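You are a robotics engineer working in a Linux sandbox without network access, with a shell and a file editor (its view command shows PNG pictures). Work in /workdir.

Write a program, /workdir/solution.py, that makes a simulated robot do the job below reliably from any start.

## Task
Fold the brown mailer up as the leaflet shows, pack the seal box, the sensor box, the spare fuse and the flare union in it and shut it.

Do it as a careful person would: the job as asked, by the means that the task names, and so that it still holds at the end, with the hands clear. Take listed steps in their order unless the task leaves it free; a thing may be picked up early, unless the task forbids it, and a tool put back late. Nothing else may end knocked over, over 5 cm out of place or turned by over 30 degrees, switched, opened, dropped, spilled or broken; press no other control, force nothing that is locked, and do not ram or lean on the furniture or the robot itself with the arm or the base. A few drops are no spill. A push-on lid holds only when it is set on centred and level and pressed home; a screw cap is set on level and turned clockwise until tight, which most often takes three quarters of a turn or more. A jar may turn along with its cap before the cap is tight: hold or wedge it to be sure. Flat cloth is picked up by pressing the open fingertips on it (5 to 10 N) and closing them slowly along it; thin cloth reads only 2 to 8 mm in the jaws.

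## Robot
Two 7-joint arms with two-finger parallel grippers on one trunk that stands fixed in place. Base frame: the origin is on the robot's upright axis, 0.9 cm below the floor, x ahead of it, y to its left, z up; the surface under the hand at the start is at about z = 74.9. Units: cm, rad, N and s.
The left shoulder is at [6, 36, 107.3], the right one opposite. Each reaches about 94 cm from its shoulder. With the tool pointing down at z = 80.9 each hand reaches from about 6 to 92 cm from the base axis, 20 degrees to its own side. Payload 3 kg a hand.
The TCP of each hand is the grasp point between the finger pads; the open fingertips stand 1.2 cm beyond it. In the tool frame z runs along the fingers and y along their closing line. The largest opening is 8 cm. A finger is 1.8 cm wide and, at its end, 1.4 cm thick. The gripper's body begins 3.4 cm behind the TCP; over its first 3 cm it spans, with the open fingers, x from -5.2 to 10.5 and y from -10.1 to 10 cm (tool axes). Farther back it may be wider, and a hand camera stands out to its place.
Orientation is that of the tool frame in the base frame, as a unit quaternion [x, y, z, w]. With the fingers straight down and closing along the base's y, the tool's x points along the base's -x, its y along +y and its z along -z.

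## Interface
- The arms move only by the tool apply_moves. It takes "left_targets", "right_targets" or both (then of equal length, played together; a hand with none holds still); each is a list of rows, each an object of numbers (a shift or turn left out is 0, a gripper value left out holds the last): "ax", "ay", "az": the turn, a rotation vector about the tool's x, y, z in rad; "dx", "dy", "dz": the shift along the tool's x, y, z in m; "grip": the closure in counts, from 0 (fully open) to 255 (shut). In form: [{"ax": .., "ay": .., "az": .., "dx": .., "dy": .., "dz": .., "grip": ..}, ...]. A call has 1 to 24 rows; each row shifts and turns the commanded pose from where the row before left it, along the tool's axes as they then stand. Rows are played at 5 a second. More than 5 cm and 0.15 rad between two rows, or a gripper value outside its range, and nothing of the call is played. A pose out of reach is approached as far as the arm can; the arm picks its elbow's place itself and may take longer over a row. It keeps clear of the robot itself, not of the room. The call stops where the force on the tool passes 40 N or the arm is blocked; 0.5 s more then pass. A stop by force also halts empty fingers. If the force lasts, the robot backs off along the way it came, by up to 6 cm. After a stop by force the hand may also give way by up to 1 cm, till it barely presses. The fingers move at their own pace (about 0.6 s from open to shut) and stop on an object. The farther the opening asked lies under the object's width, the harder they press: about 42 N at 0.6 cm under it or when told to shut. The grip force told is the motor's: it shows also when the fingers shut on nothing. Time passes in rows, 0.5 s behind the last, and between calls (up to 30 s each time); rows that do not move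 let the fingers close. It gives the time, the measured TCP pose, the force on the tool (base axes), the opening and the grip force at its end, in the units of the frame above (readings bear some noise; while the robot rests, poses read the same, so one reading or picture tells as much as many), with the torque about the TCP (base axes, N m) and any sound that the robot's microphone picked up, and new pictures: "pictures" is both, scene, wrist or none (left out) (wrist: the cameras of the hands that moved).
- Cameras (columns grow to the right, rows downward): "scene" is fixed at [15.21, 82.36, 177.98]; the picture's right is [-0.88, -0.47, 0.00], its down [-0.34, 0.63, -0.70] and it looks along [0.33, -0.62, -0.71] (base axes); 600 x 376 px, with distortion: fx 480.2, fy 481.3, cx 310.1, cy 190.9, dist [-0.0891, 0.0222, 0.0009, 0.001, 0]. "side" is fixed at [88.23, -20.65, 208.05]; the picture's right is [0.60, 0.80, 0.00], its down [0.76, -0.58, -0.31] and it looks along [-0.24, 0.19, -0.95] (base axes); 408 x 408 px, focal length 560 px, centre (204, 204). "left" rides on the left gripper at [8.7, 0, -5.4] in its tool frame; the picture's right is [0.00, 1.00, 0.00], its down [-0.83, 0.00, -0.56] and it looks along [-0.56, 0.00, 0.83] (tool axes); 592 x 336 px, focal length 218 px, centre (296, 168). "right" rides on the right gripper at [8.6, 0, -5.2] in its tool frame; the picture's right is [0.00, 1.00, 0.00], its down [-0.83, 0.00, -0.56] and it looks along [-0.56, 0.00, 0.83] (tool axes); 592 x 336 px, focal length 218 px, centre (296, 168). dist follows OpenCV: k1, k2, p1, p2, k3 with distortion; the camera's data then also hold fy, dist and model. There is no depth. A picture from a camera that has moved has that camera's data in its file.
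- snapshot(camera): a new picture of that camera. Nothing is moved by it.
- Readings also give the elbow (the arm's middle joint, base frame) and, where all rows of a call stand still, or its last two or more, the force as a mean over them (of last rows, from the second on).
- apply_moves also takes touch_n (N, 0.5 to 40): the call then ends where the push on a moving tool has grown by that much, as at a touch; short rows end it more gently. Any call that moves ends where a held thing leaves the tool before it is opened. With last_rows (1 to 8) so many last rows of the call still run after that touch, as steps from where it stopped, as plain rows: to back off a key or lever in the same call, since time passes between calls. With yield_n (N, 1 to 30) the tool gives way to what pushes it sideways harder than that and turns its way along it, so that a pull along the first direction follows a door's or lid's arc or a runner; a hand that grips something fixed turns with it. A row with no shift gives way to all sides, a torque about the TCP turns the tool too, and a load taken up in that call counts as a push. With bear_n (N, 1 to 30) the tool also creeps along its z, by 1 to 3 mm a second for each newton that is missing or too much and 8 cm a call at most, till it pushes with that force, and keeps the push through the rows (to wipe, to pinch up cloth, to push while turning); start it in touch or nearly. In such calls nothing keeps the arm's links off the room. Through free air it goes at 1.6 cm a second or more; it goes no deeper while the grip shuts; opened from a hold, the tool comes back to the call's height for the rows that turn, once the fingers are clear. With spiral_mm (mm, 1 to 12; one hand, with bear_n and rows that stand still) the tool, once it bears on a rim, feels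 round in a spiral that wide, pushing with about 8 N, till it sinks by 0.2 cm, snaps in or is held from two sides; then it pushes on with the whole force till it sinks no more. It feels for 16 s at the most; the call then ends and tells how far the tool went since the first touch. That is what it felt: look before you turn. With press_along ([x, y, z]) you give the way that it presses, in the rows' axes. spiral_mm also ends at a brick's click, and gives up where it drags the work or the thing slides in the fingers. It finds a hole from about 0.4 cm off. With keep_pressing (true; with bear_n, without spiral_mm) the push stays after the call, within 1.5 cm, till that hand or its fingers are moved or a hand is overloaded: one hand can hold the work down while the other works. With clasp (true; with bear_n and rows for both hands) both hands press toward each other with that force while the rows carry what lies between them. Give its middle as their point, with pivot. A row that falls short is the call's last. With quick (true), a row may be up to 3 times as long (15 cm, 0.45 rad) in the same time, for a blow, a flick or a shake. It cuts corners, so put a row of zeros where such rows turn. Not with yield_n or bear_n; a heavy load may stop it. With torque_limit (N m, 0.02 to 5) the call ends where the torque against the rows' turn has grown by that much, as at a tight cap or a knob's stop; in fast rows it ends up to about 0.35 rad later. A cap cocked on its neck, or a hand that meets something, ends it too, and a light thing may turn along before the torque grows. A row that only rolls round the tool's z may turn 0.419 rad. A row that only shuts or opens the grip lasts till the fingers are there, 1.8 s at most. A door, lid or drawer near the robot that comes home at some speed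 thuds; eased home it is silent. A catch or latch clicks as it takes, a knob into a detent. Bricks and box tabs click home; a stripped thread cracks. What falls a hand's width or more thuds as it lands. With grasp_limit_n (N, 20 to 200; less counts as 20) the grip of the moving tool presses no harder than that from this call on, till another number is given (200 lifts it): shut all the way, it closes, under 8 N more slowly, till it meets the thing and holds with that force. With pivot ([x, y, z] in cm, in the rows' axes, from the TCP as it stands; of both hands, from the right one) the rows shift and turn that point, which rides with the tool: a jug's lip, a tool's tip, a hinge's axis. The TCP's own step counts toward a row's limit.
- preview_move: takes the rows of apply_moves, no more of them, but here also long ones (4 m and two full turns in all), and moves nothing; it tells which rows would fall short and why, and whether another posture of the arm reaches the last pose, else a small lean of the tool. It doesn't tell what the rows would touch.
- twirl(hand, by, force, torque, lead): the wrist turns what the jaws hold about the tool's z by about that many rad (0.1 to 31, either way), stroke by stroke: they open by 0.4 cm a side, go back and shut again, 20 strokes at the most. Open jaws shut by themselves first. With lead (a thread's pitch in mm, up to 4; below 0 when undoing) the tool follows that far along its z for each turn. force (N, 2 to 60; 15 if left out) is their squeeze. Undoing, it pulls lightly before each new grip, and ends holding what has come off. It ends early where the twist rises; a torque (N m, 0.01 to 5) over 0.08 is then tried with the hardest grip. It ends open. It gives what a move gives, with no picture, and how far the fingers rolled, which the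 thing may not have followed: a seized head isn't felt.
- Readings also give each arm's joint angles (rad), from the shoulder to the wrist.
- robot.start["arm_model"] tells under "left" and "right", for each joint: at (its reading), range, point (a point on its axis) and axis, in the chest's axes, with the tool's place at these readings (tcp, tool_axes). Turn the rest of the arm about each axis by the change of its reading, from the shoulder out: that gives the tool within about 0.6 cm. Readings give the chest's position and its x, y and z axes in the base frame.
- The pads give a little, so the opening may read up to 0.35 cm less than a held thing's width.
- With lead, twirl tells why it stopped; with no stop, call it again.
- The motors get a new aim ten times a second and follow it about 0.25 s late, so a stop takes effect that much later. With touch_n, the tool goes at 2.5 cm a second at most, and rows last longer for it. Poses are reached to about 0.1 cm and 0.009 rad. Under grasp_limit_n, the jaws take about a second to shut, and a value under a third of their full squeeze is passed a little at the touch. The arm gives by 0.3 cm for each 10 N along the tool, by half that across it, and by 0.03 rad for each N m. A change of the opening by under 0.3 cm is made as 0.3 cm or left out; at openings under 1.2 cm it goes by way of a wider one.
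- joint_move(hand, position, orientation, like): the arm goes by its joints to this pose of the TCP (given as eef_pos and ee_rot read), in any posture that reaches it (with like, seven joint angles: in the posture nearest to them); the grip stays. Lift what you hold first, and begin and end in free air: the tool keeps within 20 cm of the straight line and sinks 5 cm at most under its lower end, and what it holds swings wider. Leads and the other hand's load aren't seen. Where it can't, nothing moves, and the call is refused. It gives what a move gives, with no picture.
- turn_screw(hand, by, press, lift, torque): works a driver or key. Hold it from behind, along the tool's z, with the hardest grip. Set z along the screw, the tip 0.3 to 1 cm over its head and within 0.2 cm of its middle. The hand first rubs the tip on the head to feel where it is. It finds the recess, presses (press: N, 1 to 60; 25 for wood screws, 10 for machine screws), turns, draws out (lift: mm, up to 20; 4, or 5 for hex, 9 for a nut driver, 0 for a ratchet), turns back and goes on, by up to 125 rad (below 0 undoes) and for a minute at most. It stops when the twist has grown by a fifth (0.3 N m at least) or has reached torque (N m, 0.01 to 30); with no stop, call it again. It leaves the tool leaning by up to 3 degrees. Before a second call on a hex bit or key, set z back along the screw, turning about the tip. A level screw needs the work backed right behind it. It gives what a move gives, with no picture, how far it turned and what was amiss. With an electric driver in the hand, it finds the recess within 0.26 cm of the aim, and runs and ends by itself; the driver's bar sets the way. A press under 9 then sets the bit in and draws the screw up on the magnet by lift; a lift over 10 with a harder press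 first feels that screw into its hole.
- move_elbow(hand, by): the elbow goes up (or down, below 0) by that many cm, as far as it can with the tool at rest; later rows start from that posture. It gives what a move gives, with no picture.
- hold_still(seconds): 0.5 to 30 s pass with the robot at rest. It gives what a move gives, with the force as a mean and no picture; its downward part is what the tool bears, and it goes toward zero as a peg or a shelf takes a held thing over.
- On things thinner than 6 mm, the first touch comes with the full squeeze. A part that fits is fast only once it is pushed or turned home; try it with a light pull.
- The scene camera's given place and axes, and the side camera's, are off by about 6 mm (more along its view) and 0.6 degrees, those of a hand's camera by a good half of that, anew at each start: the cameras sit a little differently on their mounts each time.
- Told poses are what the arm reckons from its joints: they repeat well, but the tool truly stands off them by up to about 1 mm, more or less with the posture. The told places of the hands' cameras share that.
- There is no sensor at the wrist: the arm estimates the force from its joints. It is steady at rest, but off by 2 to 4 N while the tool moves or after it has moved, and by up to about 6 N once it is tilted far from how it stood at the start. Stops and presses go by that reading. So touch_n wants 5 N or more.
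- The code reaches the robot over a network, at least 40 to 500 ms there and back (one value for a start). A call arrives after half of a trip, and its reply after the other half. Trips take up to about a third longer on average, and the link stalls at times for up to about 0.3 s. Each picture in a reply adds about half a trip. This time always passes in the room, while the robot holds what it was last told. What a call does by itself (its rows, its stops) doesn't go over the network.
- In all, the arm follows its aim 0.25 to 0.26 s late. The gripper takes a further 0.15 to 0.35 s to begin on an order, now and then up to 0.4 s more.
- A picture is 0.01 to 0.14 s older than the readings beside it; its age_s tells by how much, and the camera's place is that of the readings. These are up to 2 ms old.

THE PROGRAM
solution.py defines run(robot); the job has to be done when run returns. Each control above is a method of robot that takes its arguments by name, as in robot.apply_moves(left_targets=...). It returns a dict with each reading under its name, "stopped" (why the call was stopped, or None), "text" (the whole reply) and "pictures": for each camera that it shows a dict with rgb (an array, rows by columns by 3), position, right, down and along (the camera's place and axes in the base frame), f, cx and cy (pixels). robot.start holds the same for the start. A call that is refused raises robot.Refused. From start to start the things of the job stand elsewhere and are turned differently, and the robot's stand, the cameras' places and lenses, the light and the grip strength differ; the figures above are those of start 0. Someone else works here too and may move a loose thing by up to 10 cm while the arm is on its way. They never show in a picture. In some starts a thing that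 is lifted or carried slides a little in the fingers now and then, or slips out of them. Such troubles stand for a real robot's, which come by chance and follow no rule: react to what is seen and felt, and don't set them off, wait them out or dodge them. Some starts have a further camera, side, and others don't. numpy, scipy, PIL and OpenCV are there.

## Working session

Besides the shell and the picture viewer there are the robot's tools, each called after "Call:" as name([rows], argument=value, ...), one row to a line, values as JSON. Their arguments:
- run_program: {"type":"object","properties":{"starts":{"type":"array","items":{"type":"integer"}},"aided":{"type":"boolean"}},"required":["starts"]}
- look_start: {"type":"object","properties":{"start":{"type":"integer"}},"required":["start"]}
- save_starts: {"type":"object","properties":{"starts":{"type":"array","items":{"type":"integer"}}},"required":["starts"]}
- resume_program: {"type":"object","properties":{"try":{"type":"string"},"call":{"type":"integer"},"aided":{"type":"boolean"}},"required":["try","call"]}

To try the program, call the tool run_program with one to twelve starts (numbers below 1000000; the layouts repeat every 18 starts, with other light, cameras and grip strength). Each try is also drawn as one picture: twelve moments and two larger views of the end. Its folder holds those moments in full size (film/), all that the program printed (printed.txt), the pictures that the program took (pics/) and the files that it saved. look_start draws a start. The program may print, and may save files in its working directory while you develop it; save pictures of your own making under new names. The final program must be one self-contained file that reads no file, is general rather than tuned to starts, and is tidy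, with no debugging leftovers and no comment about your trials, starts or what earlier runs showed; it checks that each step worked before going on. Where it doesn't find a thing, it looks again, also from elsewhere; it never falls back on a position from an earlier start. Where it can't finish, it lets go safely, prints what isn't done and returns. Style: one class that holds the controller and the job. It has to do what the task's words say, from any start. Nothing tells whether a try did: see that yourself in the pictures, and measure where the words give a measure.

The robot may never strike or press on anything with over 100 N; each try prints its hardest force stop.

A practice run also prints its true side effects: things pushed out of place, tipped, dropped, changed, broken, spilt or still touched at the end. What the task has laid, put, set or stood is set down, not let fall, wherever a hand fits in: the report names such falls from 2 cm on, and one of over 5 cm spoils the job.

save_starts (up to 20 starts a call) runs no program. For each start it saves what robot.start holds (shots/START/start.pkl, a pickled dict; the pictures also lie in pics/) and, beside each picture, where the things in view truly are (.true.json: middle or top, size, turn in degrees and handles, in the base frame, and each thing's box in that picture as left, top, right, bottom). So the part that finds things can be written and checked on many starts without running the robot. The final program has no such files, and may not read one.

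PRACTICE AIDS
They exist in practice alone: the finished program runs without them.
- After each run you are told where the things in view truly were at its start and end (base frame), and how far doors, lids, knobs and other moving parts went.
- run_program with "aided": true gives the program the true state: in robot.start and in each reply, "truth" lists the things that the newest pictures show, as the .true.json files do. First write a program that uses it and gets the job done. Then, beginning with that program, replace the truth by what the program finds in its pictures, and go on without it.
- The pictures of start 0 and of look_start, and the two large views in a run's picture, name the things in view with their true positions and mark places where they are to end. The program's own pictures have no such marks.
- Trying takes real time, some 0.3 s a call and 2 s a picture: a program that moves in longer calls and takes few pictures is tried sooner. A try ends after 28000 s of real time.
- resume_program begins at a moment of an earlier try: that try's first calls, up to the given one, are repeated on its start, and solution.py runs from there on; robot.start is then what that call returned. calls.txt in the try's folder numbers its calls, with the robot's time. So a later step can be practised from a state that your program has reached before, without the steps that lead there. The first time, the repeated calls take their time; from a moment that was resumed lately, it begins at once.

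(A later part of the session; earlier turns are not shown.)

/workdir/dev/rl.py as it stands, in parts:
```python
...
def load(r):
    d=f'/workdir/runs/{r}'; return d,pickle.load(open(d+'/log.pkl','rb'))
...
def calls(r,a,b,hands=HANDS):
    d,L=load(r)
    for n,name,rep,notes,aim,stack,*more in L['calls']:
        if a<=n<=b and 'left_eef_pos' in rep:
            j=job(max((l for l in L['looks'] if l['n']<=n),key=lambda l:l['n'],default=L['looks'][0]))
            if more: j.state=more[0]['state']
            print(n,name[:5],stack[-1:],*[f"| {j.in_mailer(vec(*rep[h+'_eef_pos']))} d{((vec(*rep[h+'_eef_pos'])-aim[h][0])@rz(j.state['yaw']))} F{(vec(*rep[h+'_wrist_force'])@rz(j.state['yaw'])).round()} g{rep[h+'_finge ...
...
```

```bash
cd /workdir; grep -h "fold_back_ear" runs/048*/log.txt | awk '{printf "%s:%s/%s ",$4,$6,$7}'; echo; cd dev; python -c "
from rl import *
d,L=load('048_start213'); ns=[c[0] for c in L['calls'] if any('force' in x for x in c[3])]
calls('048_start213',ns[0]-8,ns[-1]+3,('left',))"; awk '/== step 11/,/== step 12/' ../runs/048_start213/log.txt | grep -v confirm | sed 's/ err [-0-9. ]* tilt / T/' | cut -c1-150
```

```text
right:9/3 left:3/10 right:7/4 left:3/9 right:9/3 left:3/7 right:6/4 left:4/8 right:10/4 left:4/9 right:10/3 left:3/9 right:9/3 left:2/9 right:10/4 left:3/9 
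212 apply ['right_back_wall'] | [-8.04 10.87 27.26] d[-0.04 -0.03  0.07] F[ 0. -1. -2.] g7.98
213 apply ['roll_side'] | [-25.14  -0.96  30.89] d[ 0.09  0.05 -0.02] F[ 0. -1. -1.] g7.98
214 joint ['roll_side'] | [-25.23  -0.97  30.89] d[ 0.    0.04 -0.02] F[ 1. -1. -2.] g7.98
215 apply ['roll_side'] | [-30.01   2.01   7.81] d[-0.06  0.02  0.08] F[-0.  1. -1.] g4.6
216 apply ['roll_side'] | [-25.52   2.04   2.94] d[-0.    0.05  0.04] F[-1.  0. -1.] g4.6
217 apply ['roll_side'] | [-22.29   2.04   3.07] d[-0.14  0.05  0.05] F[-5.  1. -0.] g4.6
218 apply ['roll_side'] | [-21.08   2.01   5.62] d[0.05 0.02 0.09] F[-0.  1. -2.] g4.6
219 apply ['roll_side'] | [-12.71  -1.19  12.  ] d[0.01 0.02 0.11] F[-1.  0. -2.] g4.6
220 apply ['roll_side'] | [-7.49 -0.82  6.04] d[0.31 0.38 1.98] F[1. 1. 1.] g4.6 stopped in row 24 (left hand): the force on the tool passed 
221 apply ['roll_side'] | [-7.58 -0.85  6.08] d[-0.09 -0.02  0.04] F[0. 0. 2.] g4.6
222 apply ['roll_side'] | [-7.51 -0.72  5.97] d[0.29 0.49 2.4 ] F[1. 2. 3.] g4.6 stopped in row 6 (left hand): the force on the tool passed i
223 apply ['roll_side'] | [-7.53 -0.69  5.98] d[-0.02  0.03  0.01] F[ 1. -0.  6.] g4.6
226 apply [] | [-7.53 -0.71  6.  ] d[-0.02  0.01  0.03] F[ 1. -1.  1.] g6.08
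227 apply [] | [-7.73 -1.6  10.79] d[-0.03  0.04 -0.08] F[-0.  0. -0.] g6.08
228 apply [] | [-7.58 -1.69 25.78] d[ 0.12 -0.05 -0.15] F[-1.  1. -2.] g6.08
229 apply [] | [-7.53 -1.69 25.77] d[ 0.17 -0.05 -0.16] F[-0.  0. -2.] g6.08
230 apply [] | [-7.54 -1.68 25.77] d[ 0.16 -0.04 -0.16] F[ 0.  0. -1.] g6.08
231 apply [] | [-7.52 -1.65 25.75] d[ 0.19 -0.01 -0.18] F[-0. -0. -1.] g6.08
232 apply [] | [-7.54 -1.66 25.76] d[ 0.16 -0.02 -0.17] F[ 0.  0. -1.] g6.08
233 apply [] | [-25.07  -1.03  30.95] d[ 0.16 -0.02  0.04] F[ 0. -0. -0.] g6.08
236 joint ['hold_front'] | [-29.24  -0.92  30.98] d[ 0.25 -0.03  0.07] F[-0. -0. -1.] g6.08
237 apply ['hold_front'] | [-29.26  -0.93  30.99] d[ 0.23 -0.04  0.08] F[ 1. -0.  0.] g6.08
240 apply ['hold_front'] | [-29.24  -0.9   30.99] d[ 0.25 -0.01  0.08] F[1. 0. 0.] g6.08
241 apply ['hold_front'] | [-29.25  -0.91  30.99] d[ 0.24 -0.02  0.08] F[1. 0. 0.] g6.08
242 apply ['hold_front'] | [-29.26  -0.91  30.99] d[ 0.23 -0.02  0.08] F[-0. -0. -1.] g6.08
243 apply ['hold_front'] | [-29.25  -0.92  31.  ] d[ 0.24 -0.03  0.09] F[-0. -1. -1.] g6.08
245 joint ['right_back_wall'] | [-25.51  -1.01  30.97] d[-0.04  0.04  0.06] F[ 0. -1. -1.] g6.08
246 apply ['right_back_wall'] | [-7.98 15.93 20.7 ] d[0.02 0.03 0.  ] F[-1.  0. -1.] g7.98
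247 apply ['right_back_wall'] | [-8.04  3.94 20.76] d[-0.04  0.05  0.06] F[ 1.  2. -1.] g7.98
248 apply ['right_back_wall'] | [-7.98 10.86 27.25] d[ 0.02 -0.03  0.06] F[ 1. -0. -2.] g7.98
249 apply ['roll_side'] | [-25.3   -1.18  30.96] d[ 0.02 -0.11  0.05] F[ 1. -1. -1.] g7.98
250 joint ['roll_side'] | [-25.31  -1.12  30.93] d[ 0.01 -0.05  0.02] F[ 0.  0. -1.] g7.98
251 apply ['roll_side'] | [-29.94   2.03   7.73] d[0.01 0.04 0.  ] F[-1. -0.  0.] g4.6
252 apply ['roll_side'] | [-25.53   2.03   2.94] d[-0.02  0.04  0.04] F[-1. -0. -1.] g4.6
253 apply ['roll_side'] | [-22.31   2.07   3.07] d[-0.16  0.08  0.05] F[-4.  2. -1.] g4.6
254 apply ['roll_side'] | [-21.2    2.01   5.55] d[-0.07  0.02  0.02] F[-2.  1. -3.] g4.6
255 apply ['roll_side'] | [-12.76  -1.24  11.93] d[-0.04 -0.03  0.04] F[-1. -0. -1.] g4.6
256 apply ['roll_side'] | [-7.81 -1.16  4.15] d[-0.02  0.05  0.08] F[ 1. -1.  0.] g4.6
257 apply ['roll_side'] | [-7.77 -1.18  3.72] d[0.02 0.03 0.14] F[ 1. -1.  0.] g4.64
258 apply ['lock_side'] | [-9.26 -1.16  3.71] d[0.04 0.05 0.13] F[ 4. -1. -2.] g2.89
259 apply ['lock_side'] | [-9.61 -1.09  3.87] d[-0.16  0.12  0.29] F[-3. -2.  4.] g0.91
260 apply ['lock_side'] | [-9.63 -1.13  3.88] d[-0.18  0.08  0.3 ] F[ 1. -0. -2.] g1.22
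261 apply ['lock_side'] | [-10.39  -1.34   3.55] d[ 0.52 -0.13  0.37] F[11. -2.  4.] g1.44
262 apply ['lock_side'] | [-9.61 -1.09  3.06] d[-0.06  0.12  0.94] F[-5. -5. 22.] g1.22 heard: click, click
263 apply ['lock_side'] | [-9.56 -1.11  3.63] d[-0.06  0.1   0.05] F[-1. -1. -1.] g1.22
264 apply ['lock_side'] | [-10.39  -1.23   3.6 ] d[ 0.52 -0.02  0.42] F[11. -1.  4.] g1.44
265 apply ['lock_side'] | [-9.55 -1.06  3.04] d[0.   0.15 0.92] F[-6. -4. 22.] g1.25
266 apply ['lock_side'] | [-9.53 -1.06  3.6 ] d[-0.03  0.15  0.02] F[-1.  1. -2.] g1.25
267 apply ['lock_side'] | [-9.51 -1.08  3.64] d[-0.01  0.13  0.06] F[ 1.  0. -2.] g4.03
268 apply ['lock_side'] | [-19.97  -1.07  15.27] d[0.03 0.14 0.09] F[ 0.  1. -2.] g4.03
269 apply [] | [-25.29  -0.98  30.97] d[0.03 0.09 0.06] F[-0. -0. -1.] g4.03
272 apply ['roll_side'] | [-25.21  -0.85  30.98] d[0.03 0.08 0.07] F[-1. -1. -1.] g4.03
273 apply ['roll_side'] | [-25.22  -0.83  30.97] d[0.02 0.1  0.06] F[ 0. -2. -1.] g4.03
274 apply ['roll_side'] | [-25.23  -0.85  30.98] d[0.01 0.08 0.07] F[-0. -0. -0.] g4.03
275 joint ['hold_front'] | [-25.24  -0.89  30.93] d[0.   0.04 0.02] F[-0.  1. -2.] g4.03
276 apply ['hold_front'] | [-6.6  -9.04 10.97] d[ 0.   -0.04 -0.03] F[-1. -0. -1.] g3.53
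279 apply ['hold_front'] | [-6.62 -5.66  4.97] d[-0.02  0.01  0.07] F[ 0.  2. -1.] g3.53
280 apply ['hold_front'] | [-6.62 -5.66  4.98] d[-0.02  0.01  0.08] F[ 1.  1. -1.] g0.3
281 apply ['hold_front'] | [-6.62 -5.66  4.98] d[-0.02  0.01  0.38] F[-1.  0.  6.] g0.3
283 joint ['roll_side'] | [-6.53 -5.55  4.98] d[-0.01  0.02  0.38] F[0. 1. 6.] g0.3
284 apply ['roll_side'] | [-6.53 -5.55  4.98] d[-0.01  0.02  0.38] F[-2.  0.  6.] g0.3
285 apply ['roll_side'] | [-7.12 -5.58  6.54] d[-0.01 -0.01  0.03] F[-0.  1. -2.] g0.3
286 apply ['roll_side'] | [-7.13 -5.59  6.51] d[-0.02 -0.02 -0.  ] F[-1.  1. -2.] g0.3
287 apply ['roll_side'] | [-6.46 -5.54  4.93] d[0.06 0.03 0.33] F[-3. -0.  6.] g0.3
288 apply ['roll_side'] | [-6.46 -5.54  4.93] d[0.06 0.03 0.33] F[-2.  0.  6.] g0.3
289 apply ['roll_side'] | [-6.46 -5.53  4.93] d[0.06 0.04 0.33] F[-2.  0.  6.] g0.3
290 apply ['roll_side'] | [-6.46 -5.53  4.93] d[0.06 0.04 0.33] F[-2.  0.  6.] g0.3
291 apply ['lock_side'] | [-6.37 -5.54  4.94] d[0.15 0.03 0.34] F[-0.  1.  6.] g0.3
292 apply ['lock_side'] | [-6.37 -5.54  4.93] d[0.15 0.03 0.33] F[1. 2. 6.] g0.3
293 apply ['lock_side'] | [-6.37 -5.54  4.93] d[0.15 0.03 0.33] F[1. 2. 6.] g0.3
294 apply ['lock_side'] | [-5.93 -5.59  4.93] d[ 0.59 -0.02  0.33] F[14.  3.  3.] g0.3
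295 apply ['lock_side'] | [-6.38 -5.59  4.93] d[ 0.14 -0.02  0.33] F[1. 2. 5.] g0.3 heard: click, click
296 apply ['lock_side'] | [-6.39 -5.58  4.93] d[ 0.13 -0.01  0.33] F[1. 1. 6.] g0.3
297 apply ['lock_side'] | [-5.99 -5.6   4.93] d[ 0.53 -0.03  0.33] F[12.  3.  4.] g0.3
298 apply ['lock_side'] | [-6.36 -5.59  4.92] d[ 0.16 -0.02  0.32] F[2. 1. 5.] g0.3
299 apply ['lock_side'] | [-6.4  -5.57  4.92] d[ 0.12 -0.    0.32] F[0. 0. 5.] g0.3
300 apply ['lock_side'] | [-6.4  -5.57  4.92] d[ 0.12 -0.    0.32] F[-1. -0.  6.] g0.3
301 apply ['lock_side'] | [-6.46 -5.55  4.93] d[0.06 0.02 0.33] F[-0.  0.  6.] g0.3
302 apply [] | [-6.46 -5.55  4.93] d[0.06 0.02 0.33] F[ 0. -1.  5.] g0.3
305 joint ['open_lid'] | [-6.44 -5.55  4.93] d[0.06 0.02 0.33] F[1. 0. 6.] g0.3
306 apply ['open_lid'] | [-6.44 -5.55  4.92] d[0.06 0.02 0.32] F[-0. -1.  7.] g0.3
307 apply ['open_lid'] | [-6.46 -5.52  4.92] d[0.04 0.06 0.32] F[-0.  1.  6.] g0.3
308 apply ['open_lid'] | [-6.47 -5.53  4.92] d[0.03 0.05 0.32] F[0. 1. 6.] g0.3
309 apply [] | [-6.47 -5.53  4.92] d[0.03 0.05 0.32] F[-3. -1.  6.] g0.3
311 apply [] | [-6.48 -5.57  4.92] d[0.04 0.03 0.32] F[-0. -0. -1.] g3.5
312 apply [] | [-19.93  -8.97  14.03] d[-0.02 -0.03  0.03] F[ 0.  1. -2.] g3.5
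313 apply [] | [-25.29  -1.03  30.85] d[-0.03 -0.03 -0.06] F[ 0.  0. -0.] g3.5
316 joint ['pick'] | [-25.31  -1.03  30.86] d[-0.04 -0.03 -0.05] F[ 1. -1. -0.] g3.5
317 apply ['pick'] | [-25.33  -1.03  30.85] d[-0.06 -0.03 -0.06] F[ 1. -1. -1.] g3.5
319 apply ['pick'] | [-25.33  -1.03  30.85] d[-0.06 -0.03 -0.06] F[ 0.  0. -0.] g3.5
320 apply ['pick'] | [-25.33  -1.04  30.85] d[-0.06 -0.04 -0.06] F[ 0. -0. -0.] g3.5
321 apply ['pick'] | [-25.33  -1.03  30.85] d[-0.06 -0.03 -0.06] F[ 0. -0. -0.] g3.5
322 apply ['pick'] | [-25.33  -1.03  30.85] d[-0.06 -0.03 -0.06] F[-0.  1.  0.] g3.5
323 apply ['pack'] | [-25.34  -1.02  30.85] d[-0.07 -0.02 -0.06] F[-0. -1. -0.] g3.5
325 apply ['pack'] | [-25.53  -0.89  30.84] d[-0.09 -0.04 -0.07] F[-0. -1. -1.] g3.5
326 apply ['pack'] | [-25.47  -0.87  30.84] d[-0.03 -0.02 -0.07] F[ 0.  0. -1.] g3.5
327 apply ['pack'] | [-25.48  -0.87  30.84] d[-0.04 -0.02 -0.07] F[ 1.  0. -1.] g3.5
328 apply ['pack'] | [-25.48  -0.87  30.84] d[-0.04 -0.02 -0.07] F[ 0.  0. -1.] g3.5
329 apply ['pack'] | [-25.47  -0.86  30.84] d[-0.03 -0.01 -0.07] F[ 0. -1. -2.] g3.5
330 apply ['look_into_box'] | [-25.48  -0.87  30.84] d[-0.04 -0.02 -0.07] F[ 0. -1. -1.] g3.5
333 apply [] | [-25.48  -0.88  30.84] d[-0.04 -0.03 -0.07] F[ 1.  0. -1.] g3.5
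336 joint ['pick'] | [-25.33  -0.94  30.87] d[-0.01 -0.03 -0.04] F[-1. -1. -1.] g3.5
337 apply ['pick'] | [-43.2    0.86  12.6 ] d[0.06 0.02 0.06] F[-0. -1. -1.] g8.02
339 apply ['pick'] | [-43.32   2.29   4.64] d[-0.02 -0.08  0.06] F[-0. -1. -1.] g6.31
340 apply ['pick'] | [-43.35   2.36   1.88] d[-0.05 -0.01  0.09] F[ 0. -0. -1.] g6.31
341 apply ['pick'] | [-43.36   2.36   1.89] d[-0.06 -0.01  0.1 ] F[ 0. -0. -1.] g3.8
342 apply ['pick'] | [-43.31   2.35   5.01] d[-0.01 -0.02  0.03] F[ 0. -0. -3.] g3.8
343 apply ['pack'] | [-17.01  -1.17   5.05] d[-0.01  0.    0.06] F[-0. -2. -1.] g3.8
345 apply ['pack'] | [-4.68  0.26  9.73] d[-0.01  0.03 -0.01] F[-0. -1. -2.] g3.8
346 apply ['pack'] | [-4.71  0.38  2.67] d[-0.04  0.15  0.08] F[-1. -1. -1.] g3.8
347 apply ['pack'] | [-4.72  0.39  2.65] d[-0.05  0.16  0.06] F[-1. -1. -1.] g4.6
348 apply ['pack'] | [-4.13  0.    4.99] d[-0.1   0.12  0.01] F[ 1. -1. -2.] g4.6
349 apply ['pack'] | [-4.08 -0.09 11.98] d[-0.05  0.03  0.02] F[ 1. -1. -2.] g4.6
350 apply ['look_into_box'] | [-0.08 -0.38 16.28] d[-0.08  0.12  0.09] F[ 0.  0. -0.] g8.02
353 apply [] | [-25.29  -0.98  30.9 ] d[-0.04  0.05 -0.01] F[ 1. -0. -2.] g8.02
356 joint ['pick'] | [-25.31  -0.91  30.9 ] d[ 0.   -0.03 -0.01] F[-0. -0. -0.] g8.02
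357 apply ['pick'] | [-35.41   9.53  12.56] d[0.02 0.01 0.02] F[-0.  0. -2.] g8.02
359 apply ['pick'] | [-35.45  11.06   4.54] d[-0.01 -0.01 -0.04] F[-1. -1. -1.] g5.93
360 apply ['pick'] | [-35.44  11.09   1.99] d[0.   0.02 0.  ] F[-1.  0. -1.] g5.93
361 apply ['pick'] | [-35.42  11.09   2.01] d[0.02 0.02 0.02] F[-0.  1. -1.] g3.34
362 apply ['pick'] | [-35.44  11.12   5.18] d[0.   0.05 0.  ] F[-0. -0. -1.] g3.34
363 apply ['pack'] | [-16.99  -1.17   5.17] d[ 0.01 -0.   -0.02] F[-1. -0. -2.] g3.34
365 apply ['pack'] | [2.72 0.24 9.81] d[0.06 0.01 0.07] F[-1.  0. -2.] g3.34
366 apply ['pack'] | [2.75 0.28 2.93] d[0.1  0.05 0.21] F[ 0.  0. -1.] g3.34 stopped in row 15 (left hand): the force on the tool changed
367 apply ['pack'] | [2.75 0.28 2.93] d[0. 0. 0.] F[-0. -0. -2.] g4.14
368 apply ['pack'] | [ 2.02 -0.06  5.26] d[-0.1   0.01 -0.06] F[-1.  0. -1.] g4.14
369 apply ['pack'] | [ 2.09 -0.13 12.3 ] d[-0.03 -0.06 -0.  ] F[-1.  1. -2.] g4.14
207 t444 == step 11 lock the left side
208 t444 fit 0.99 (54.9,-0.8,-90.1) T0 fw=89/90 bw=83/85 l=3/1 lfe=91/91 lbe=89 rfe=91/90 rbe=89/89
208 t444   hold_front right 7 -90 Fmax 0 0
212 t453   right_back_wall left Fmax 3 9
223 t481   roll_side left Fmax 6 9 stopped in row 24 (left hand): the force on the tool passed its limit at 44 N (the readings are from after the stop
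223 t481   lock_side left Fmax 6 9
223 t481 !! RuntimeError: stopped in row 6 (left hand): the force on the tool passed its limit at 48 N (the readings are from after the stop); the com
225 t481 at failure (54.9,-0.8,-90.1) T0 fw=89/91 bw=83/90 l=3 lfe=91/92 lbe=89/91 low=60/1 lwt=50/0 liw=70/1 rfe=91/89 rbe=89/89
235 t495 fit 0.87 (54.9,-5.0,-89.8) T0 fw=89 bw=88 lfe=92 lbe=89 low=-5 lwt=48 liw=68/1 rfe=92/89 rbe=90/89
244 t507 fit 0.77 (54.9,-1.0,-90.2) T0 fw=89/90 bw=87/88 lfe=92/91 lbe=89 low=-5 lwt=48 liw=68 rfe=92/89 rbe=90/89
244 t507   hold_front right 7 -90 Fmax 1 9
248 t516   right_back_wall left Fmax 2 9
257 t540   roll_side left Fmax 5 10
268 t569   lock_side left Fmax 24 15 heard: click, click
270 t571 fit 0.99 (54.8,-1.1,-90.0) T0 rfe=92/89 rbe=90/89
270 t571 == step 12 lock the right side
```

```bash
cd /workdir && ls && cat build.py && wc -l src/*.py && cat src/h_fold.py
```

```text
build.py
dev
pics
runs
shots
solution.py
src
start0
v
"""build.py [final | last=N] [resume=RUN:STEP] [look=1]"""
import sys,glob,pickle,base64
a=dict(x.split('=') for x in sys.argv[1:] if '=' in x)
src=''.join(open(f).read() for f in sorted(glob.glob('/workdir/src/*.py')))
if 'final' not in sys.argv:
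    res=None
    if 'resume' in a:
        r,k=a['resume'].split(':'); n,t,d=pickle.load(open(glob.glob(f'/workdir/runs/{r}*/log.pkl')[0] if '_' not in r else f'/workdir/runs/{r}/log.pkl','rb'))['marks'][int(k)]
        res=base64.b64encode(pickle.dumps((int(k),n,d))); print('resume at call',n,'time',t)
    src+=open('/workdir/dev/wrap.py').read()+f"LAST={a.get('last',99)}\nDEBUG_LOOK={a.get('look',0)}\nRESUME={res!r}\n"
compile(src,'solution.py','exec'); open('/workdir/solution.py','w').write(src); print(len(src.splitlines()),'lines')
  165 src/a_head.py
  179 src/b_motion.py
  164 src/d_vision.py
  112 src/e_scene.py
  131 src/f_survey.py
  233 src/g_parts.py
  450 src/h_fold.py
   75 src/j_job.py
 1509 total

    # ---------------------------------------------------------------- placing the flat blank

    def drag_spots(self, goal, goal_yaw):
        """For each hand, the spot of the blank and the tool axes that suit a drag to this pose."""
        ends = [(self.from_mailer(BLANK_MIDDLE), self.state['yaw']), (goal, goal_yaw)]

        def heading(pair):
            return np.degrees(np.arctan2(pair[1][1] - pair[0][1], pair[1][0] - pair[0][0]))

        def cost(pair):
            total = (max(abs(wrap(heading(pair) + yaw + 90)) for _, yaw in ends) / 8
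                     + np.linalg.norm(np.mean(pair, axis=0) - BLANK_MIDDLE) / 3
                     - np.linalg.norm(pair[1] - pair[0]) / 8)
            for (middle, yaw), (hand, spot) in itertools.product(ends, zip(HANDS, pair)):
                place = middle + rz(yaw) @ (spot - BLANK_MIDDLE)
                reach = np.linalg.norm((place - self.arms[hand]['points'][1])[:2])
                total += 5 * max(0, 4 - self.on_table(place)[1], reach - 76)
            return total

        best = min((pair for pair in itertools.permutations(DRAG_SPOTS, 2)
                    if np.linalg.norm(pair[1] - pair[0]) > 23), key=cost)
        return {'left': (best[0], down(heading(best) + 180)), 'right': (best[1], down(heading(best)))}

    def is_at_edge(self):
        place, yaw = self.edge_pose()
        along, inward, _ = self.on_table(self.from_mailer(TCP)) - self.on_table(place)
        return abs(wrap(yaw - self.state['yaw'])) < 4 and abs(inward) < 0.8 and abs(along) < 3

    def drag_toward_edge(self):
        """Slide the blank under two lightly pressed hands; big turns are made well on the table."""
        start, yaw = self.from_mailer(BLANK_MIDDLE), self.state['yaw']
        place, goal_yaw = self.edge_pose()
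        turn = wrap(goal_yaw - yaw)
        turning = abs(turn) > 25
        goal = self.edge_place(TURNING_PLACE) if turning else place + rz(goal_yaw) @ BLANK_MIDDLE
        turn = np.clip(turn, -60, 60)
        spots = self.drag_spots(goal, yaw + turn)

        def tips(shares, height):
            plans = {hand: [] for hand in HANDS}
            for share, (hand, (spot, axes)) in itertools.product(shares, spots.items()):
                middle = start + DRAG_GAIN * (goal - start) * min(1, share * (3 if turning else 1))
                turned = rz(yaw + DRAG_GAIN * turn * share)
                plans[hand].append((middle + turned @ (spot - BLANK_MIDDLE + (0, 0, height + TIP[2])),
                                    turned @ axes, 0.5))
            return plans

        slide = tips(np.linspace(0, 1, 10), CARD - DRAG_DEPTH)
        for hand in HANDS:
            self.prepare(hand, slide[hand])
        self.move(tips([0], 6))
        self.confirm()
        self.move(tips([0], 0.7), step=2)
        self.move(tips([0], CARD - DRAG_DEPTH), step=0.2)
        self.move(slide, step=0.6)
        self.state.update(zip('xy', goal - rz(yaw + turn) @ BLANK_MIDDLE), yaw=yaw + turn)
        self.move(tips([1], 6))

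    # ---------------------------------------------------------------- holding the mailer

    def press_ways(self, point, axes, gap, depth, approach):
        """Waypoints by which open fingertips come to press on a point of the mailer."""
        touch = vec(*point) + (0, 0, 0.9 * abs(axes[2, 0]))
        return [self.way(touch + offset, axes, gap=gap) for offset in (*approach, (0, 0, 0.5), (0, 0, -depth))]

    def press(self, hand, ways):
        self.prepare(hand, ways)
        self.go(hand, *ways[:-2])
        self.confirm()
        self.exits[hand] = ways[-2::-1]
        self.go(hand, ways[-2], step=2.5)
        self.go(hand, ways[-1], step=0.3)
        if self.pose(hand)[0][2] - ways[-1][0][2] < 0.15:
            raise RuntimeError('the holding hand does not feel the mailer')

    def pinch_ways(self, hand, offset):
        """Waypoints from the hand's side to a pinch on the front wall, offset toward that side."""
        return [self.way(point, ry(15) @ down(0), TCP, 3.5, SIDE[hand]) for point in
                ((20, -9, 14), (offset, -9, 11), (offset, -5.8, 9), (offset, -WALL_Y, 4.9))]

    def hold_front(self, hand, offset, place, yaw):
        """Pinch the front wall, slide the mailer to this pose if need be and keep it down there."""
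        if hand in self.exits:
            return
        ways, before = self.pinch_ways(hand, offset), dict(self.state)
        far = np.linalg.norm(place - self.from_mailer(TCP)) > 1.5 or abs(wrap(yaw - before['yaw'])) > 4
        if far:
            self.state.update(x=place[0], y=place[1], yaw=yaw)
        there, after, self.state = self.pinch_ways(hand, offset), self.state, before
        self.prepare(hand, ways + there[::-1])
        self.go(hand, *ways[:2])
        self.confirm()
        self.go(hand, *ways[2:], step=2)
        self.grip(hand, 0, grasp_limit_n=200)
        position, axes, _ = there[-1]
        if far:
            self.go(hand, self.lifted(hand, 0.3), (position + vec(0, 0, 0.3), axes, None), step=2, turn=0.08)
        self.go(hand, (position - vec(0, 0, 0.3), axes, None), step=0.3)
        self.state, self.exits[hand] = after, [(None, None, 3.5)] + there[-2::-1]
        self.inspect()
        if np.linalg.norm((self.in_mailer(position) - (offset * SIDE[hand], -WALL_Y, 4.9)) * (0.5, 1, 0)) > 0.7:
            raise RuntimeError('the front wall slipped in the fingers')

    def release(self, *hands):
        for hand in hands:
            if hand in self.exits:
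                ways = self.exits.pop(hand)
                self.go(hand, ways[0], step=1)
                self.go(hand, *ways[1:], step=3)

    # ---------------------------------------------------------------- front and back wall

    def front_push(self, y, z):
        """The pushing hand stands steep near the trunk and leans back as it nears the holding hand."""
        return self.way((-3.2, y, z), rx(np.interp(y, (-10.5, -5), (15, 30))) @ down(-90), TIP_FAR, 0.5)

    def front_arc(self, hinge_y, angles, radii):
        """Fingertips swinging up about a crease, starting from the front."""
        cos, sin = cos_sin(vec(*angles))
        return [self.front_push(y, z) for y, z in zip(hinge_y - radii * cos, CARD / 2 + radii * sin)]

    def reach_under(self, onward):
        """Bring the left fingertips under the front wall where it overhangs the table."""
        ways = [self.front_push(y, z) for y, z in ((-13, 8), (-12.3, 3), (-12.3, -2), (-11, -2), (-10.9, -0.9))]
        self.prepare('left', ways + onward)
        self.go('left', *ways[:3], step=3)
        self.go('left', *ways[3:], step=0.6)

    def crease_back(self):
        """Hold the lid down and swing the rest up, which leaves the lid clear of the table."""
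        angles = np.arange(0, 70, 4)
        swing = self.front_arc(WALL_Y, angles, np.interp(angles, (0, 25, 70), (16.45, 15.95, 15.5)))
        self.press('right', self.press_ways((6.5, 14.7, CARD), ry(15) @ down(0), 8, 0.6,
                                            [(4, 2, 17), (0, 0, 5)]))
        self.reach_under(swing)
        self.go('left', *swing, step=1.5)
        self.wait(5)
        self.go('left', *swing[:5:-1], *self.front_arc(WALL_Y, (22, 50), vec(20, 21)), step=2)
        self.state.update(back=25, base=25)
        self.release('right')

    def raise_front(self):
        """Fold the front wall far over and hold it there, so that it springs back to upright."""
        angles = np.arange(3, 148, 9)
        swing = self.front_arc(-WALL_Y, angles, np.interp(angles, (0, 60), (4.9, 4.6)))
        self.press('right', [self.way((14, 3, 24), down(10))]
                   + self.press_ways((2, 3.3, CARD), down(90), 8, 0.95, [(0, 0, 16), (0, 0, 8)]))
        self.reach_under(swing)
        self.go('left', *swing, step=1)
        self.go('left', *self.front_arc(-WALL_Y, (152, 157, 162), 4.6), step=0.12)
        self.wait(CREASE_TIME)
        self.go('left', *self.front_arc(-WALL_Y, range(135, 59, -15), 4.5),
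                *self.front_arc(-WALL_Y, (70, 80), vec(12, 19)))
        self.state.update({'base': 0, 'front': 92, 'left front ear': -35, 'right front ear': -35})
        self.withdraw('left')
        self.release('right')

    def raise_back(self):
        """Sweep the lid over by its edge, then press the back wall far over too."""
        def arc(angles, radius, lean=-15):
            return [self.way((2, WALL_Y + radius * cos, CARD / 2 + radius * sin), rx(lean) @ down(-90),
                             TIP_NEAR, 8) for cos, sin in map(cos_sin, angles)]

        start = self.state['back'] + 0.7 * self.state['lid']
        come = arc([start + 18], 28) + arc([start - 6], 24.5)
        sweep = arc([start - 5], 20.6) + arc(np.linspace(start, 143, 24), 20.2)
        slide = arc([143], 16, -25) + arc([141], 8, -25) + arc([139], 5.2, -25)
        leave = (arc([138], 5.2, -25) + arc([138, *np.linspace(130, 75, 8)], 20.3, -25)
                 + arc([75], 26, -25))
        self.press('left', self.press_ways((-18.5, 0, CARD), ry(-18) @ down(180), 6.5, 0.9,
                                           [(-3, 0, 14), (0, 0, 7)]))
        self.prepare('right', come + sweep + slide + leave)
        self.go('right', *come)
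        self.go('right', sweep[0], step=1)
        self.go('right', *sweep[1:], step=2)
        self.go('right', *slide, step=1)
        self.go('right', *arc((147, 153, 158), 5.2, -25), step=0.12)
        self.wait(CREASE_TIME)
        self.go('right', *leave, step=2)
        self.state.update({'back': 90, 'lid': 5, 'left back ear': -26, 'right back ear': -26})
        self.release('left')

    # ---------------------------------------------------------------- ears and side walls

    def hold_for(self, hand):
        """The other hand holds the mailer on the bench while this one works on its side."""
        self.release(hand)
        self.withdraw(hand)
        self.hold_front(OTHER[hand], 6.6, self.bench(), -90)

    def fold_back_ear(self, hand):
        """Stroke the ear round with the outside of a finger, the hand turning under the wing."""
        def finger(angle, away=TCP):
            heading = np.interp(angle, (-40, 0, 20, 45, 90), (20, 0, -40, -75, -100))
            stand_off = CARD / 2 + np.abs(cos_sin(angle + heading)) @ (0.75, 0.9)
            point = vec(9.48, 5.72, 3.4) + rz(-angle) @ (4.3, stand_off, 0) + away
            return self.way(point, rz(heading) @ ry(33) @ down(0), (0, 4.7, 1.2), 8, SIDE[hand])

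        self.hold_for(hand)
        start = np.clip(self.state[f'{hand} back ear'] - 15 - max(90 - self.state['back'], 0), -56, -44)
        come = [finger(start, (9, 0, 8)), finger(start, (4, 0, 0)), finger(start)]
        stroke = [finger(angle) for angle in (*range(-30, 151, 10), 156)]
        leave = [finger(angle) for angle in range(140, 69, -14)] + [finger(70, (1, -1, 5)), finger(70, (8, -3, 7))]
        self.prepare(hand, come + stroke + leave)
        self.go(hand, come[0])
        self.go(hand, *come[1:], step=2.5)
        self.go(hand, *stroke, step=1, turn=0.1)
        self.wait(CREASE_TIME)
        self.go(hand, *leave)
        self.state[f'{hand} back ear'] = 90

    def fold_front_ear(self, hand):
        def finger(angle, radius=4.0, height=2.6):
            stand_off = CARD / 2 + np.abs(cos_sin(angle)) @ (0.9, 0.7)
            point = vec(9.48, -5.77, height) + rz(angle) @ (radius, -stand_off, 0)
            return self.way(point, rx(10) @ down(-90), (0, 4.7, 1.2), 8, SIDE[hand])

        self.hold_for(hand)
        start = np.clip(self.state[f'{hand} front ear'] - 20, -75, -55)
        come = [finger(start, 4.5, 9), finger(start)]
        stroke = [finger(angle) for angle in range(-42, 139, 10)]
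        leave = [finger(angle) for angle in range(126, 69, -14)] + [finger(70, height=9)]
        self.prepare(hand, come + stroke + leave)
        self.go(hand, *come, step=3)
        self.go(hand, *stroke, step=1)
        self.wait(CREASE_TIME)
        self.go(hand, *leave)
        self.state[f'{hand} front ear'] = 90

    def right_back_wall(self, hand):
        """Push the lid forward from behind until the back wall stays upright."""
        ways = [self.way(point, down(-90), TIP_NEAR, 8, SIDE[hand]) for point in
                ((18, 0, 26), (8, 15, 26), (8, 15, 19.5), (8, 3, 19.5), (8, 10, 19.5), (8, 10, 26))]
        self.prepare(hand, ways)
        self.go(hand, *ways[:3])
        self.go(hand, ways[3], step=1.5)
        self.go(hand, *ways[4:], step=1.5)

    def expect_side(self, hand, wall, top, liner):
        self.state.update({f'{hand} wall': wall, f'{hand} top': top, f'{hand} liner': liner})

    def roll_side(self, hand):
        """Lift a side flap, stand it against the ears and roll its liner over into the box."""
        self.hold_for(hand)
        if not self.locked:
            self.right_back_wall(hand)
        side, holder, gap = SIDE[hand], OTHER[hand], 4.6
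        held, held_axes = self.aim[holder]
        pivot = self.from_mailer((-22.2 * side, 0, 0))

        def tilted(angle):
            tilt = rot(rz(self.state['yaw']) @ (0, -np.radians(angle) * side, 0))
            return pivot + tilt @ (held + vec(0, 0, min(angle, 0.3)) - pivot), tilt @ held_axes, None

        def under(angle, radius):
            (cos, sin), late = cos_sin(angle), np.clip(angle / 35 - 1, 0, 1)
            return self.way((10.65 + radius * cos, -1, radius * sin + 0.35 * late - 0.2),
                            rx(10 * late) @ ry(25 - 25 * late) @ down(-90 * late),
                            (0, gap / 2 + 0.7, 1.2), gap, side)

        come = [under(20, 20), under(8, 14.5), under(11, 11.2)]
        stand = [under(angle, np.interp(angle, (25, 90), (11, 10.6))) for angle in range(30, 96, 5)]
        roll = [self.way((x, -1, z), rx(10) @ down(-90), (0, gap / 2, 1.2), gap, side) for x, z in
                ((9.2, 10.5), (7.6, 9.8), (6.4, 8.6), (5.7, 7.4), (5.5, 6.3), (5.5, 2.4))]
        self.prepare(hand, come + stand + roll)
        self.go(hand, come[0])
        self.move({hand: [come[1]], holder: [tilted(6)]}, step=1.5)
        self.go(hand, come[2], step=1)
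        self.move({hand: [under(15, 11.1), under(20, 11), under(25, 11)],
                   holder: [tilted(4), tilted(2), tilted(0)]}, step=0.5)
        self.go(hand, *stand, step=1.5)
        self.expect_side(hand, 60, 50, 70)
        self.go(hand, *roll, step=0.5)

    def gather_side(self, hand):
        """Stand up a side that has sprung half open, the outer finger low, and push its liner down."""
        self.hold_for(hand)
        ways = [self.way((x, -1, z), ry(roll) @ rx(10) @ down(-90), (0, -2.3, 1.2), 4.6, SIDE[hand])
                for x, z, roll in ((23, 9, 40), (19, 3.6, 40), (10.15, 4.3, 40), (10.1, 4.3, 20), (10.1, 4.3, 0),
                                   (10.1, 2.4, 0))]
        self.prepare(hand, ways)
        self.go(hand, ways[0])
        self.go(hand, *ways[1:], step=0.5, turn=0.06)

    def lock_side(self, hand):
        """Squeeze liner and wall together, then press on their top until the tabs click home.

        For the press the jaws are loose, and the inner one leads the tabs outward to their slots.
        The tabs click as they enter, so one more press follows to seat them fully.
        """
        def jaws(x, height, gap=None):
            return self.way((x, -1, height), rx(10) @ down(-90), TIP, gap, SIDE[hand])

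        def seat(outward):
            self.go(hand, jaws(outward, 2.6), STAY, jaws(outward, 2.0), step=0.15)
            self.go(hand, jaws(9.55, 1.8), jaws(9.55, 0.95), *[STAY] * 6, step=0.15)
            self.go(hand, jaws(9.5, 2.4), step=0.5)

        if self.state[f'{hand} wall'] > 30 and self.state[f'{hand} top'] > 20:
            self.gather_side(hand)
        else:
            self.roll_side(hand)
        self.go(hand, jaws(8.4, 2.4, 3.4), STAY, jaws(9.3, 2.4, 2.8), STAY, step=0.3, grasp_limit_n=200)
        for outward in (10.9, 11.2, 11.5):
            for _ in range(7):
                self.go(hand, jaws(9.45, 2.4), *[(None, None, 0)] * 6, step=1)
                if self.gap(hand) < 1.1:
                    break
                self.grip(hand, self.gap(hand) + 0.7)
            if self.gap(hand) < 0.5:
                self.expect_side(hand, 10, 0, 0)
                raise RuntimeError('the side flap is not between the fingers')
            self.grip(hand, 1.25, rows=3)
            seat(outward)
            if self.clicks >= 2:
                seat(10.9)
                self.clicks = 0
                self.locked.add(hand)
                self.expect_side(hand, 90, 90, 90)
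                self.state.update({'front': 90, 'back': 90, f'{hand} front ear': 90, f'{hand} back ear': 90})
                break
        self.grip(hand, 4)
        self.go(hand, jaws(9.5, 10), jaws(20, 14))

    # ---------------------------------------------------------------- the lid

    def lid_lean(self):
        """How far the lid is past upright, toward shut."""
        return self.state['back'] + self.state['lid'] - 90

    def push_lid_back(self, hand, lean):
        """Swing the lid back to this lean with the side of the fingers on the tuck's edge."""
        edge = vec(3 * SIDE[hand], 0, LID_LENGTH) + rx(self.state['tuck']) @ (0, 0, 5.2)

        def finger(angle, away=TCP):
            return self.way(LID_HINGE + rx(angle) @ edge + away, rx(10) @ down(-90), (-0.9, 0, -1), 0.5)

        start = self.lid_lean()
        come = [finger(start, (0, -3, 6)), finger(start, (0, -3, 0))]
        stroke = [finger(angle) for angle in np.linspace(start, lean, 9)]
        self.prepare(hand, come + stroke)
        self.go(hand, *come)
        self.go(hand, *stroke, *[STAY] * 15, *stroke[:3:-1], finger((start + lean) / 2, (0, -3, 6)), step=2)
        self.state['lid'] = (start + lean) / 2

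    def open_lid(self):
        """Bend the lid back, so that it stays clear of a hand in the box."""
        self.hold_for('right')
        self.push_lid_back('right', -40)

    def fold_wing(self, hand):
        """Stroke a wing forward from behind and squeeze it flat on the lid."""
        side, gap = SIDE[hand], 4.5
        self.release(hand)
        self.withdraw(hand)
        self.hold_front(OTHER[hand], 1.3, self.bench(), -90)
        lean = rx(self.lid_lean())

        def finger(x, y, z=4.65):
            return self.way(LID_HINGE + lean @ (x, y, z), lean @ ry(65) @ down(0), (-0.9, gap / 2, 1.2), gap, side)

        come = [finger(20, 2.9, 12), finger(16, 2.9), finger(13.1, 2.9)]
        stroke = [finger(x, y) for x, y in ((13.1, 1.3), (12.5, -0.7), (11.1, -2.3), (8.8, -3.0), (6, -2.6))]
        leave = [finger(8.8, -3.0), finger(14, -3.0), finger(20, -3.0, 12)]
        self.prepare(hand, come + stroke + leave)
        self.go(hand, *come, step=3)
        self.go(hand, *stroke, step=0.5)
        self.grip(hand, 0, rows=8, grasp_limit_n=200)
        self.grip(hand, gap)
        self.go(hand, *leave, step=2)
        self.state[f'{hand} wing'] = 95

    def brace(self):
        """The left hand holds the box down by the top of its left wall."""
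        if 'left' not in self.exits:
            self.press('left', self.press_ways((-10.25, 0, 5.5), ry(-37) @ down(180), 7, 1.0,
                                               [(-8, 0, 10), (0, 0, 2)]))
            self.inspect('lid')

    def fold_tuck(self):
        """Pinch the tuck and turn it forward while the lid gives way backward."""
        def jaws(lean, turn, gap=None, off=0):
            point = LID_HINGE + rx(lean) @ (2, 0, LID_LENGTH) + rx(turn) @ (0, 0, 3 + off)
            return self.way(point, rx(turn) @ down(0), TCP, gap)

        self.brace()
        start = vec(self.lid_lean(), max(self.lid_lean() + self.state['tuck'], 0))
        come = [self.way((20, 4, 27), down(0), gap=7), jaws(*start, 7, 6), jaws(*start, 7)]
        turn = [jaws(*pose) for pose in np.linspace(start, (-32, 64), 13)]
        relax = [jaws(*pose) for pose in np.linspace((-32, 64), (-20, 34), 6)]
        self.prepare('right', come + turn + relax)
        self.go('right', *come, step=3)
        self.grip('right', 0)
        self.go('right', *turn, turn=0.07)
        self.wait(8)
        self.go('right', *relax, turn=0.07)
        self.grip('right', 5)
        self.go('right', jaws(-20, 34, off=6), self.way((12, 4, 27), down(0)))
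        self.state.update(lid=-20, tuck=53)

    def shut_lid(self):
        """Straddle lid and tuck: one finger leads the lid over, bends the tuck in behind the
        front wall, and the other presses the lid home."""
        gap = 6.3

        def on_tuck(lean, bend, tilt):
            point = LID_HINGE + rx(lean) @ (0, 0, LID_LENGTH) + rx(lean + bend) @ (0, CARD / 2, 3.4)
            return self.way(point, rx(-tilt) @ down(0), (0, gap / 2, 1.2), gap)

        def on_lid(lean, tilt=0):
            return self.way(LID_HINGE + rx(lean) @ (0, CARD / 2, 7.3), rx(-tilt) @ down(0), (0, -gap / 2, 1.2), gap)

        tucked = self.lid_lean() > 62 and self.state['tuck'] > 80
        self.brace()
        over = self.way((0, -3, 16), down(0), gap=gap)
        home = [on_lid(69, -3)] + [on_lid(lean) for lean in (74, 79, 84, 88, 91, 94)]
        if tucked:
            self.prepare('right', [over] + home)
            self.go('right', over, step=3)
        else:
            if self.lid_lean() > 25:
                self.push_lid_back('right', -20)
                self.inspect('lid', 'tuck')
            start = self.lid_lean() - 20
            come = [self.way((12, 6, 27), down(0), gap=gap), self.way((0, 9, 24), down(0), (0, gap / 2, 1.2)),
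                    on_tuck(start, 55, 0)]
            lead = [on_tuck(lean, np.interp(lean, (-25, 15), (58, 72)), np.interp(lean, (10, 45), (0, 9)))
                    for lean in np.linspace(start + 5, 45, 15)]
            bend = [on_tuck(*pose) for pose in np.linspace((45, 72, 9), (47, 116, 16), 6)]
            enter = [on_tuck(lean, min(116, 178 - lean), 63 - lean) for lean in (52, 57, 62, 66, 69)]
            self.prepare('right', come + lead + bend + enter + home)
            self.go('right', *come, step=3)
            for ways in (lead, bend, enter):
                self.go('right', *ways, step=0.6)
        self.state.update({'lid': 80, 'tuck': 98, 'left wing': 90, 'right wing': 90})
        self.go('right', *home, step=0.6)
        self.wait(5)
        self.go('right', on_lid(85), over)
        self.state.update(lid=90, tuck=90)
        self.release('left')

    def is_shut(self):
        """Seen low from the side, a lid that has not stayed down stands out against the table."""
        self.go('right', self.way((14, -2, 17), ry(22) @ down(0), TCP, 8))
        views = self.look('right')
        self.withdraw('right')
        self.choose(views, [(dict(lid=lid, tuck=tuck), 3 * abs(tuck - self.state['tuck']))
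                            for lid in range(91, -31, -4) for tuck in (55, min(178 - lid, 112))])
        return self.refine(views, dict(lid=3.0, tuck=8.0, x=0.3, y=0.3, yaw=1.0)) > 0.4 and self.lid_lean() > 82
```

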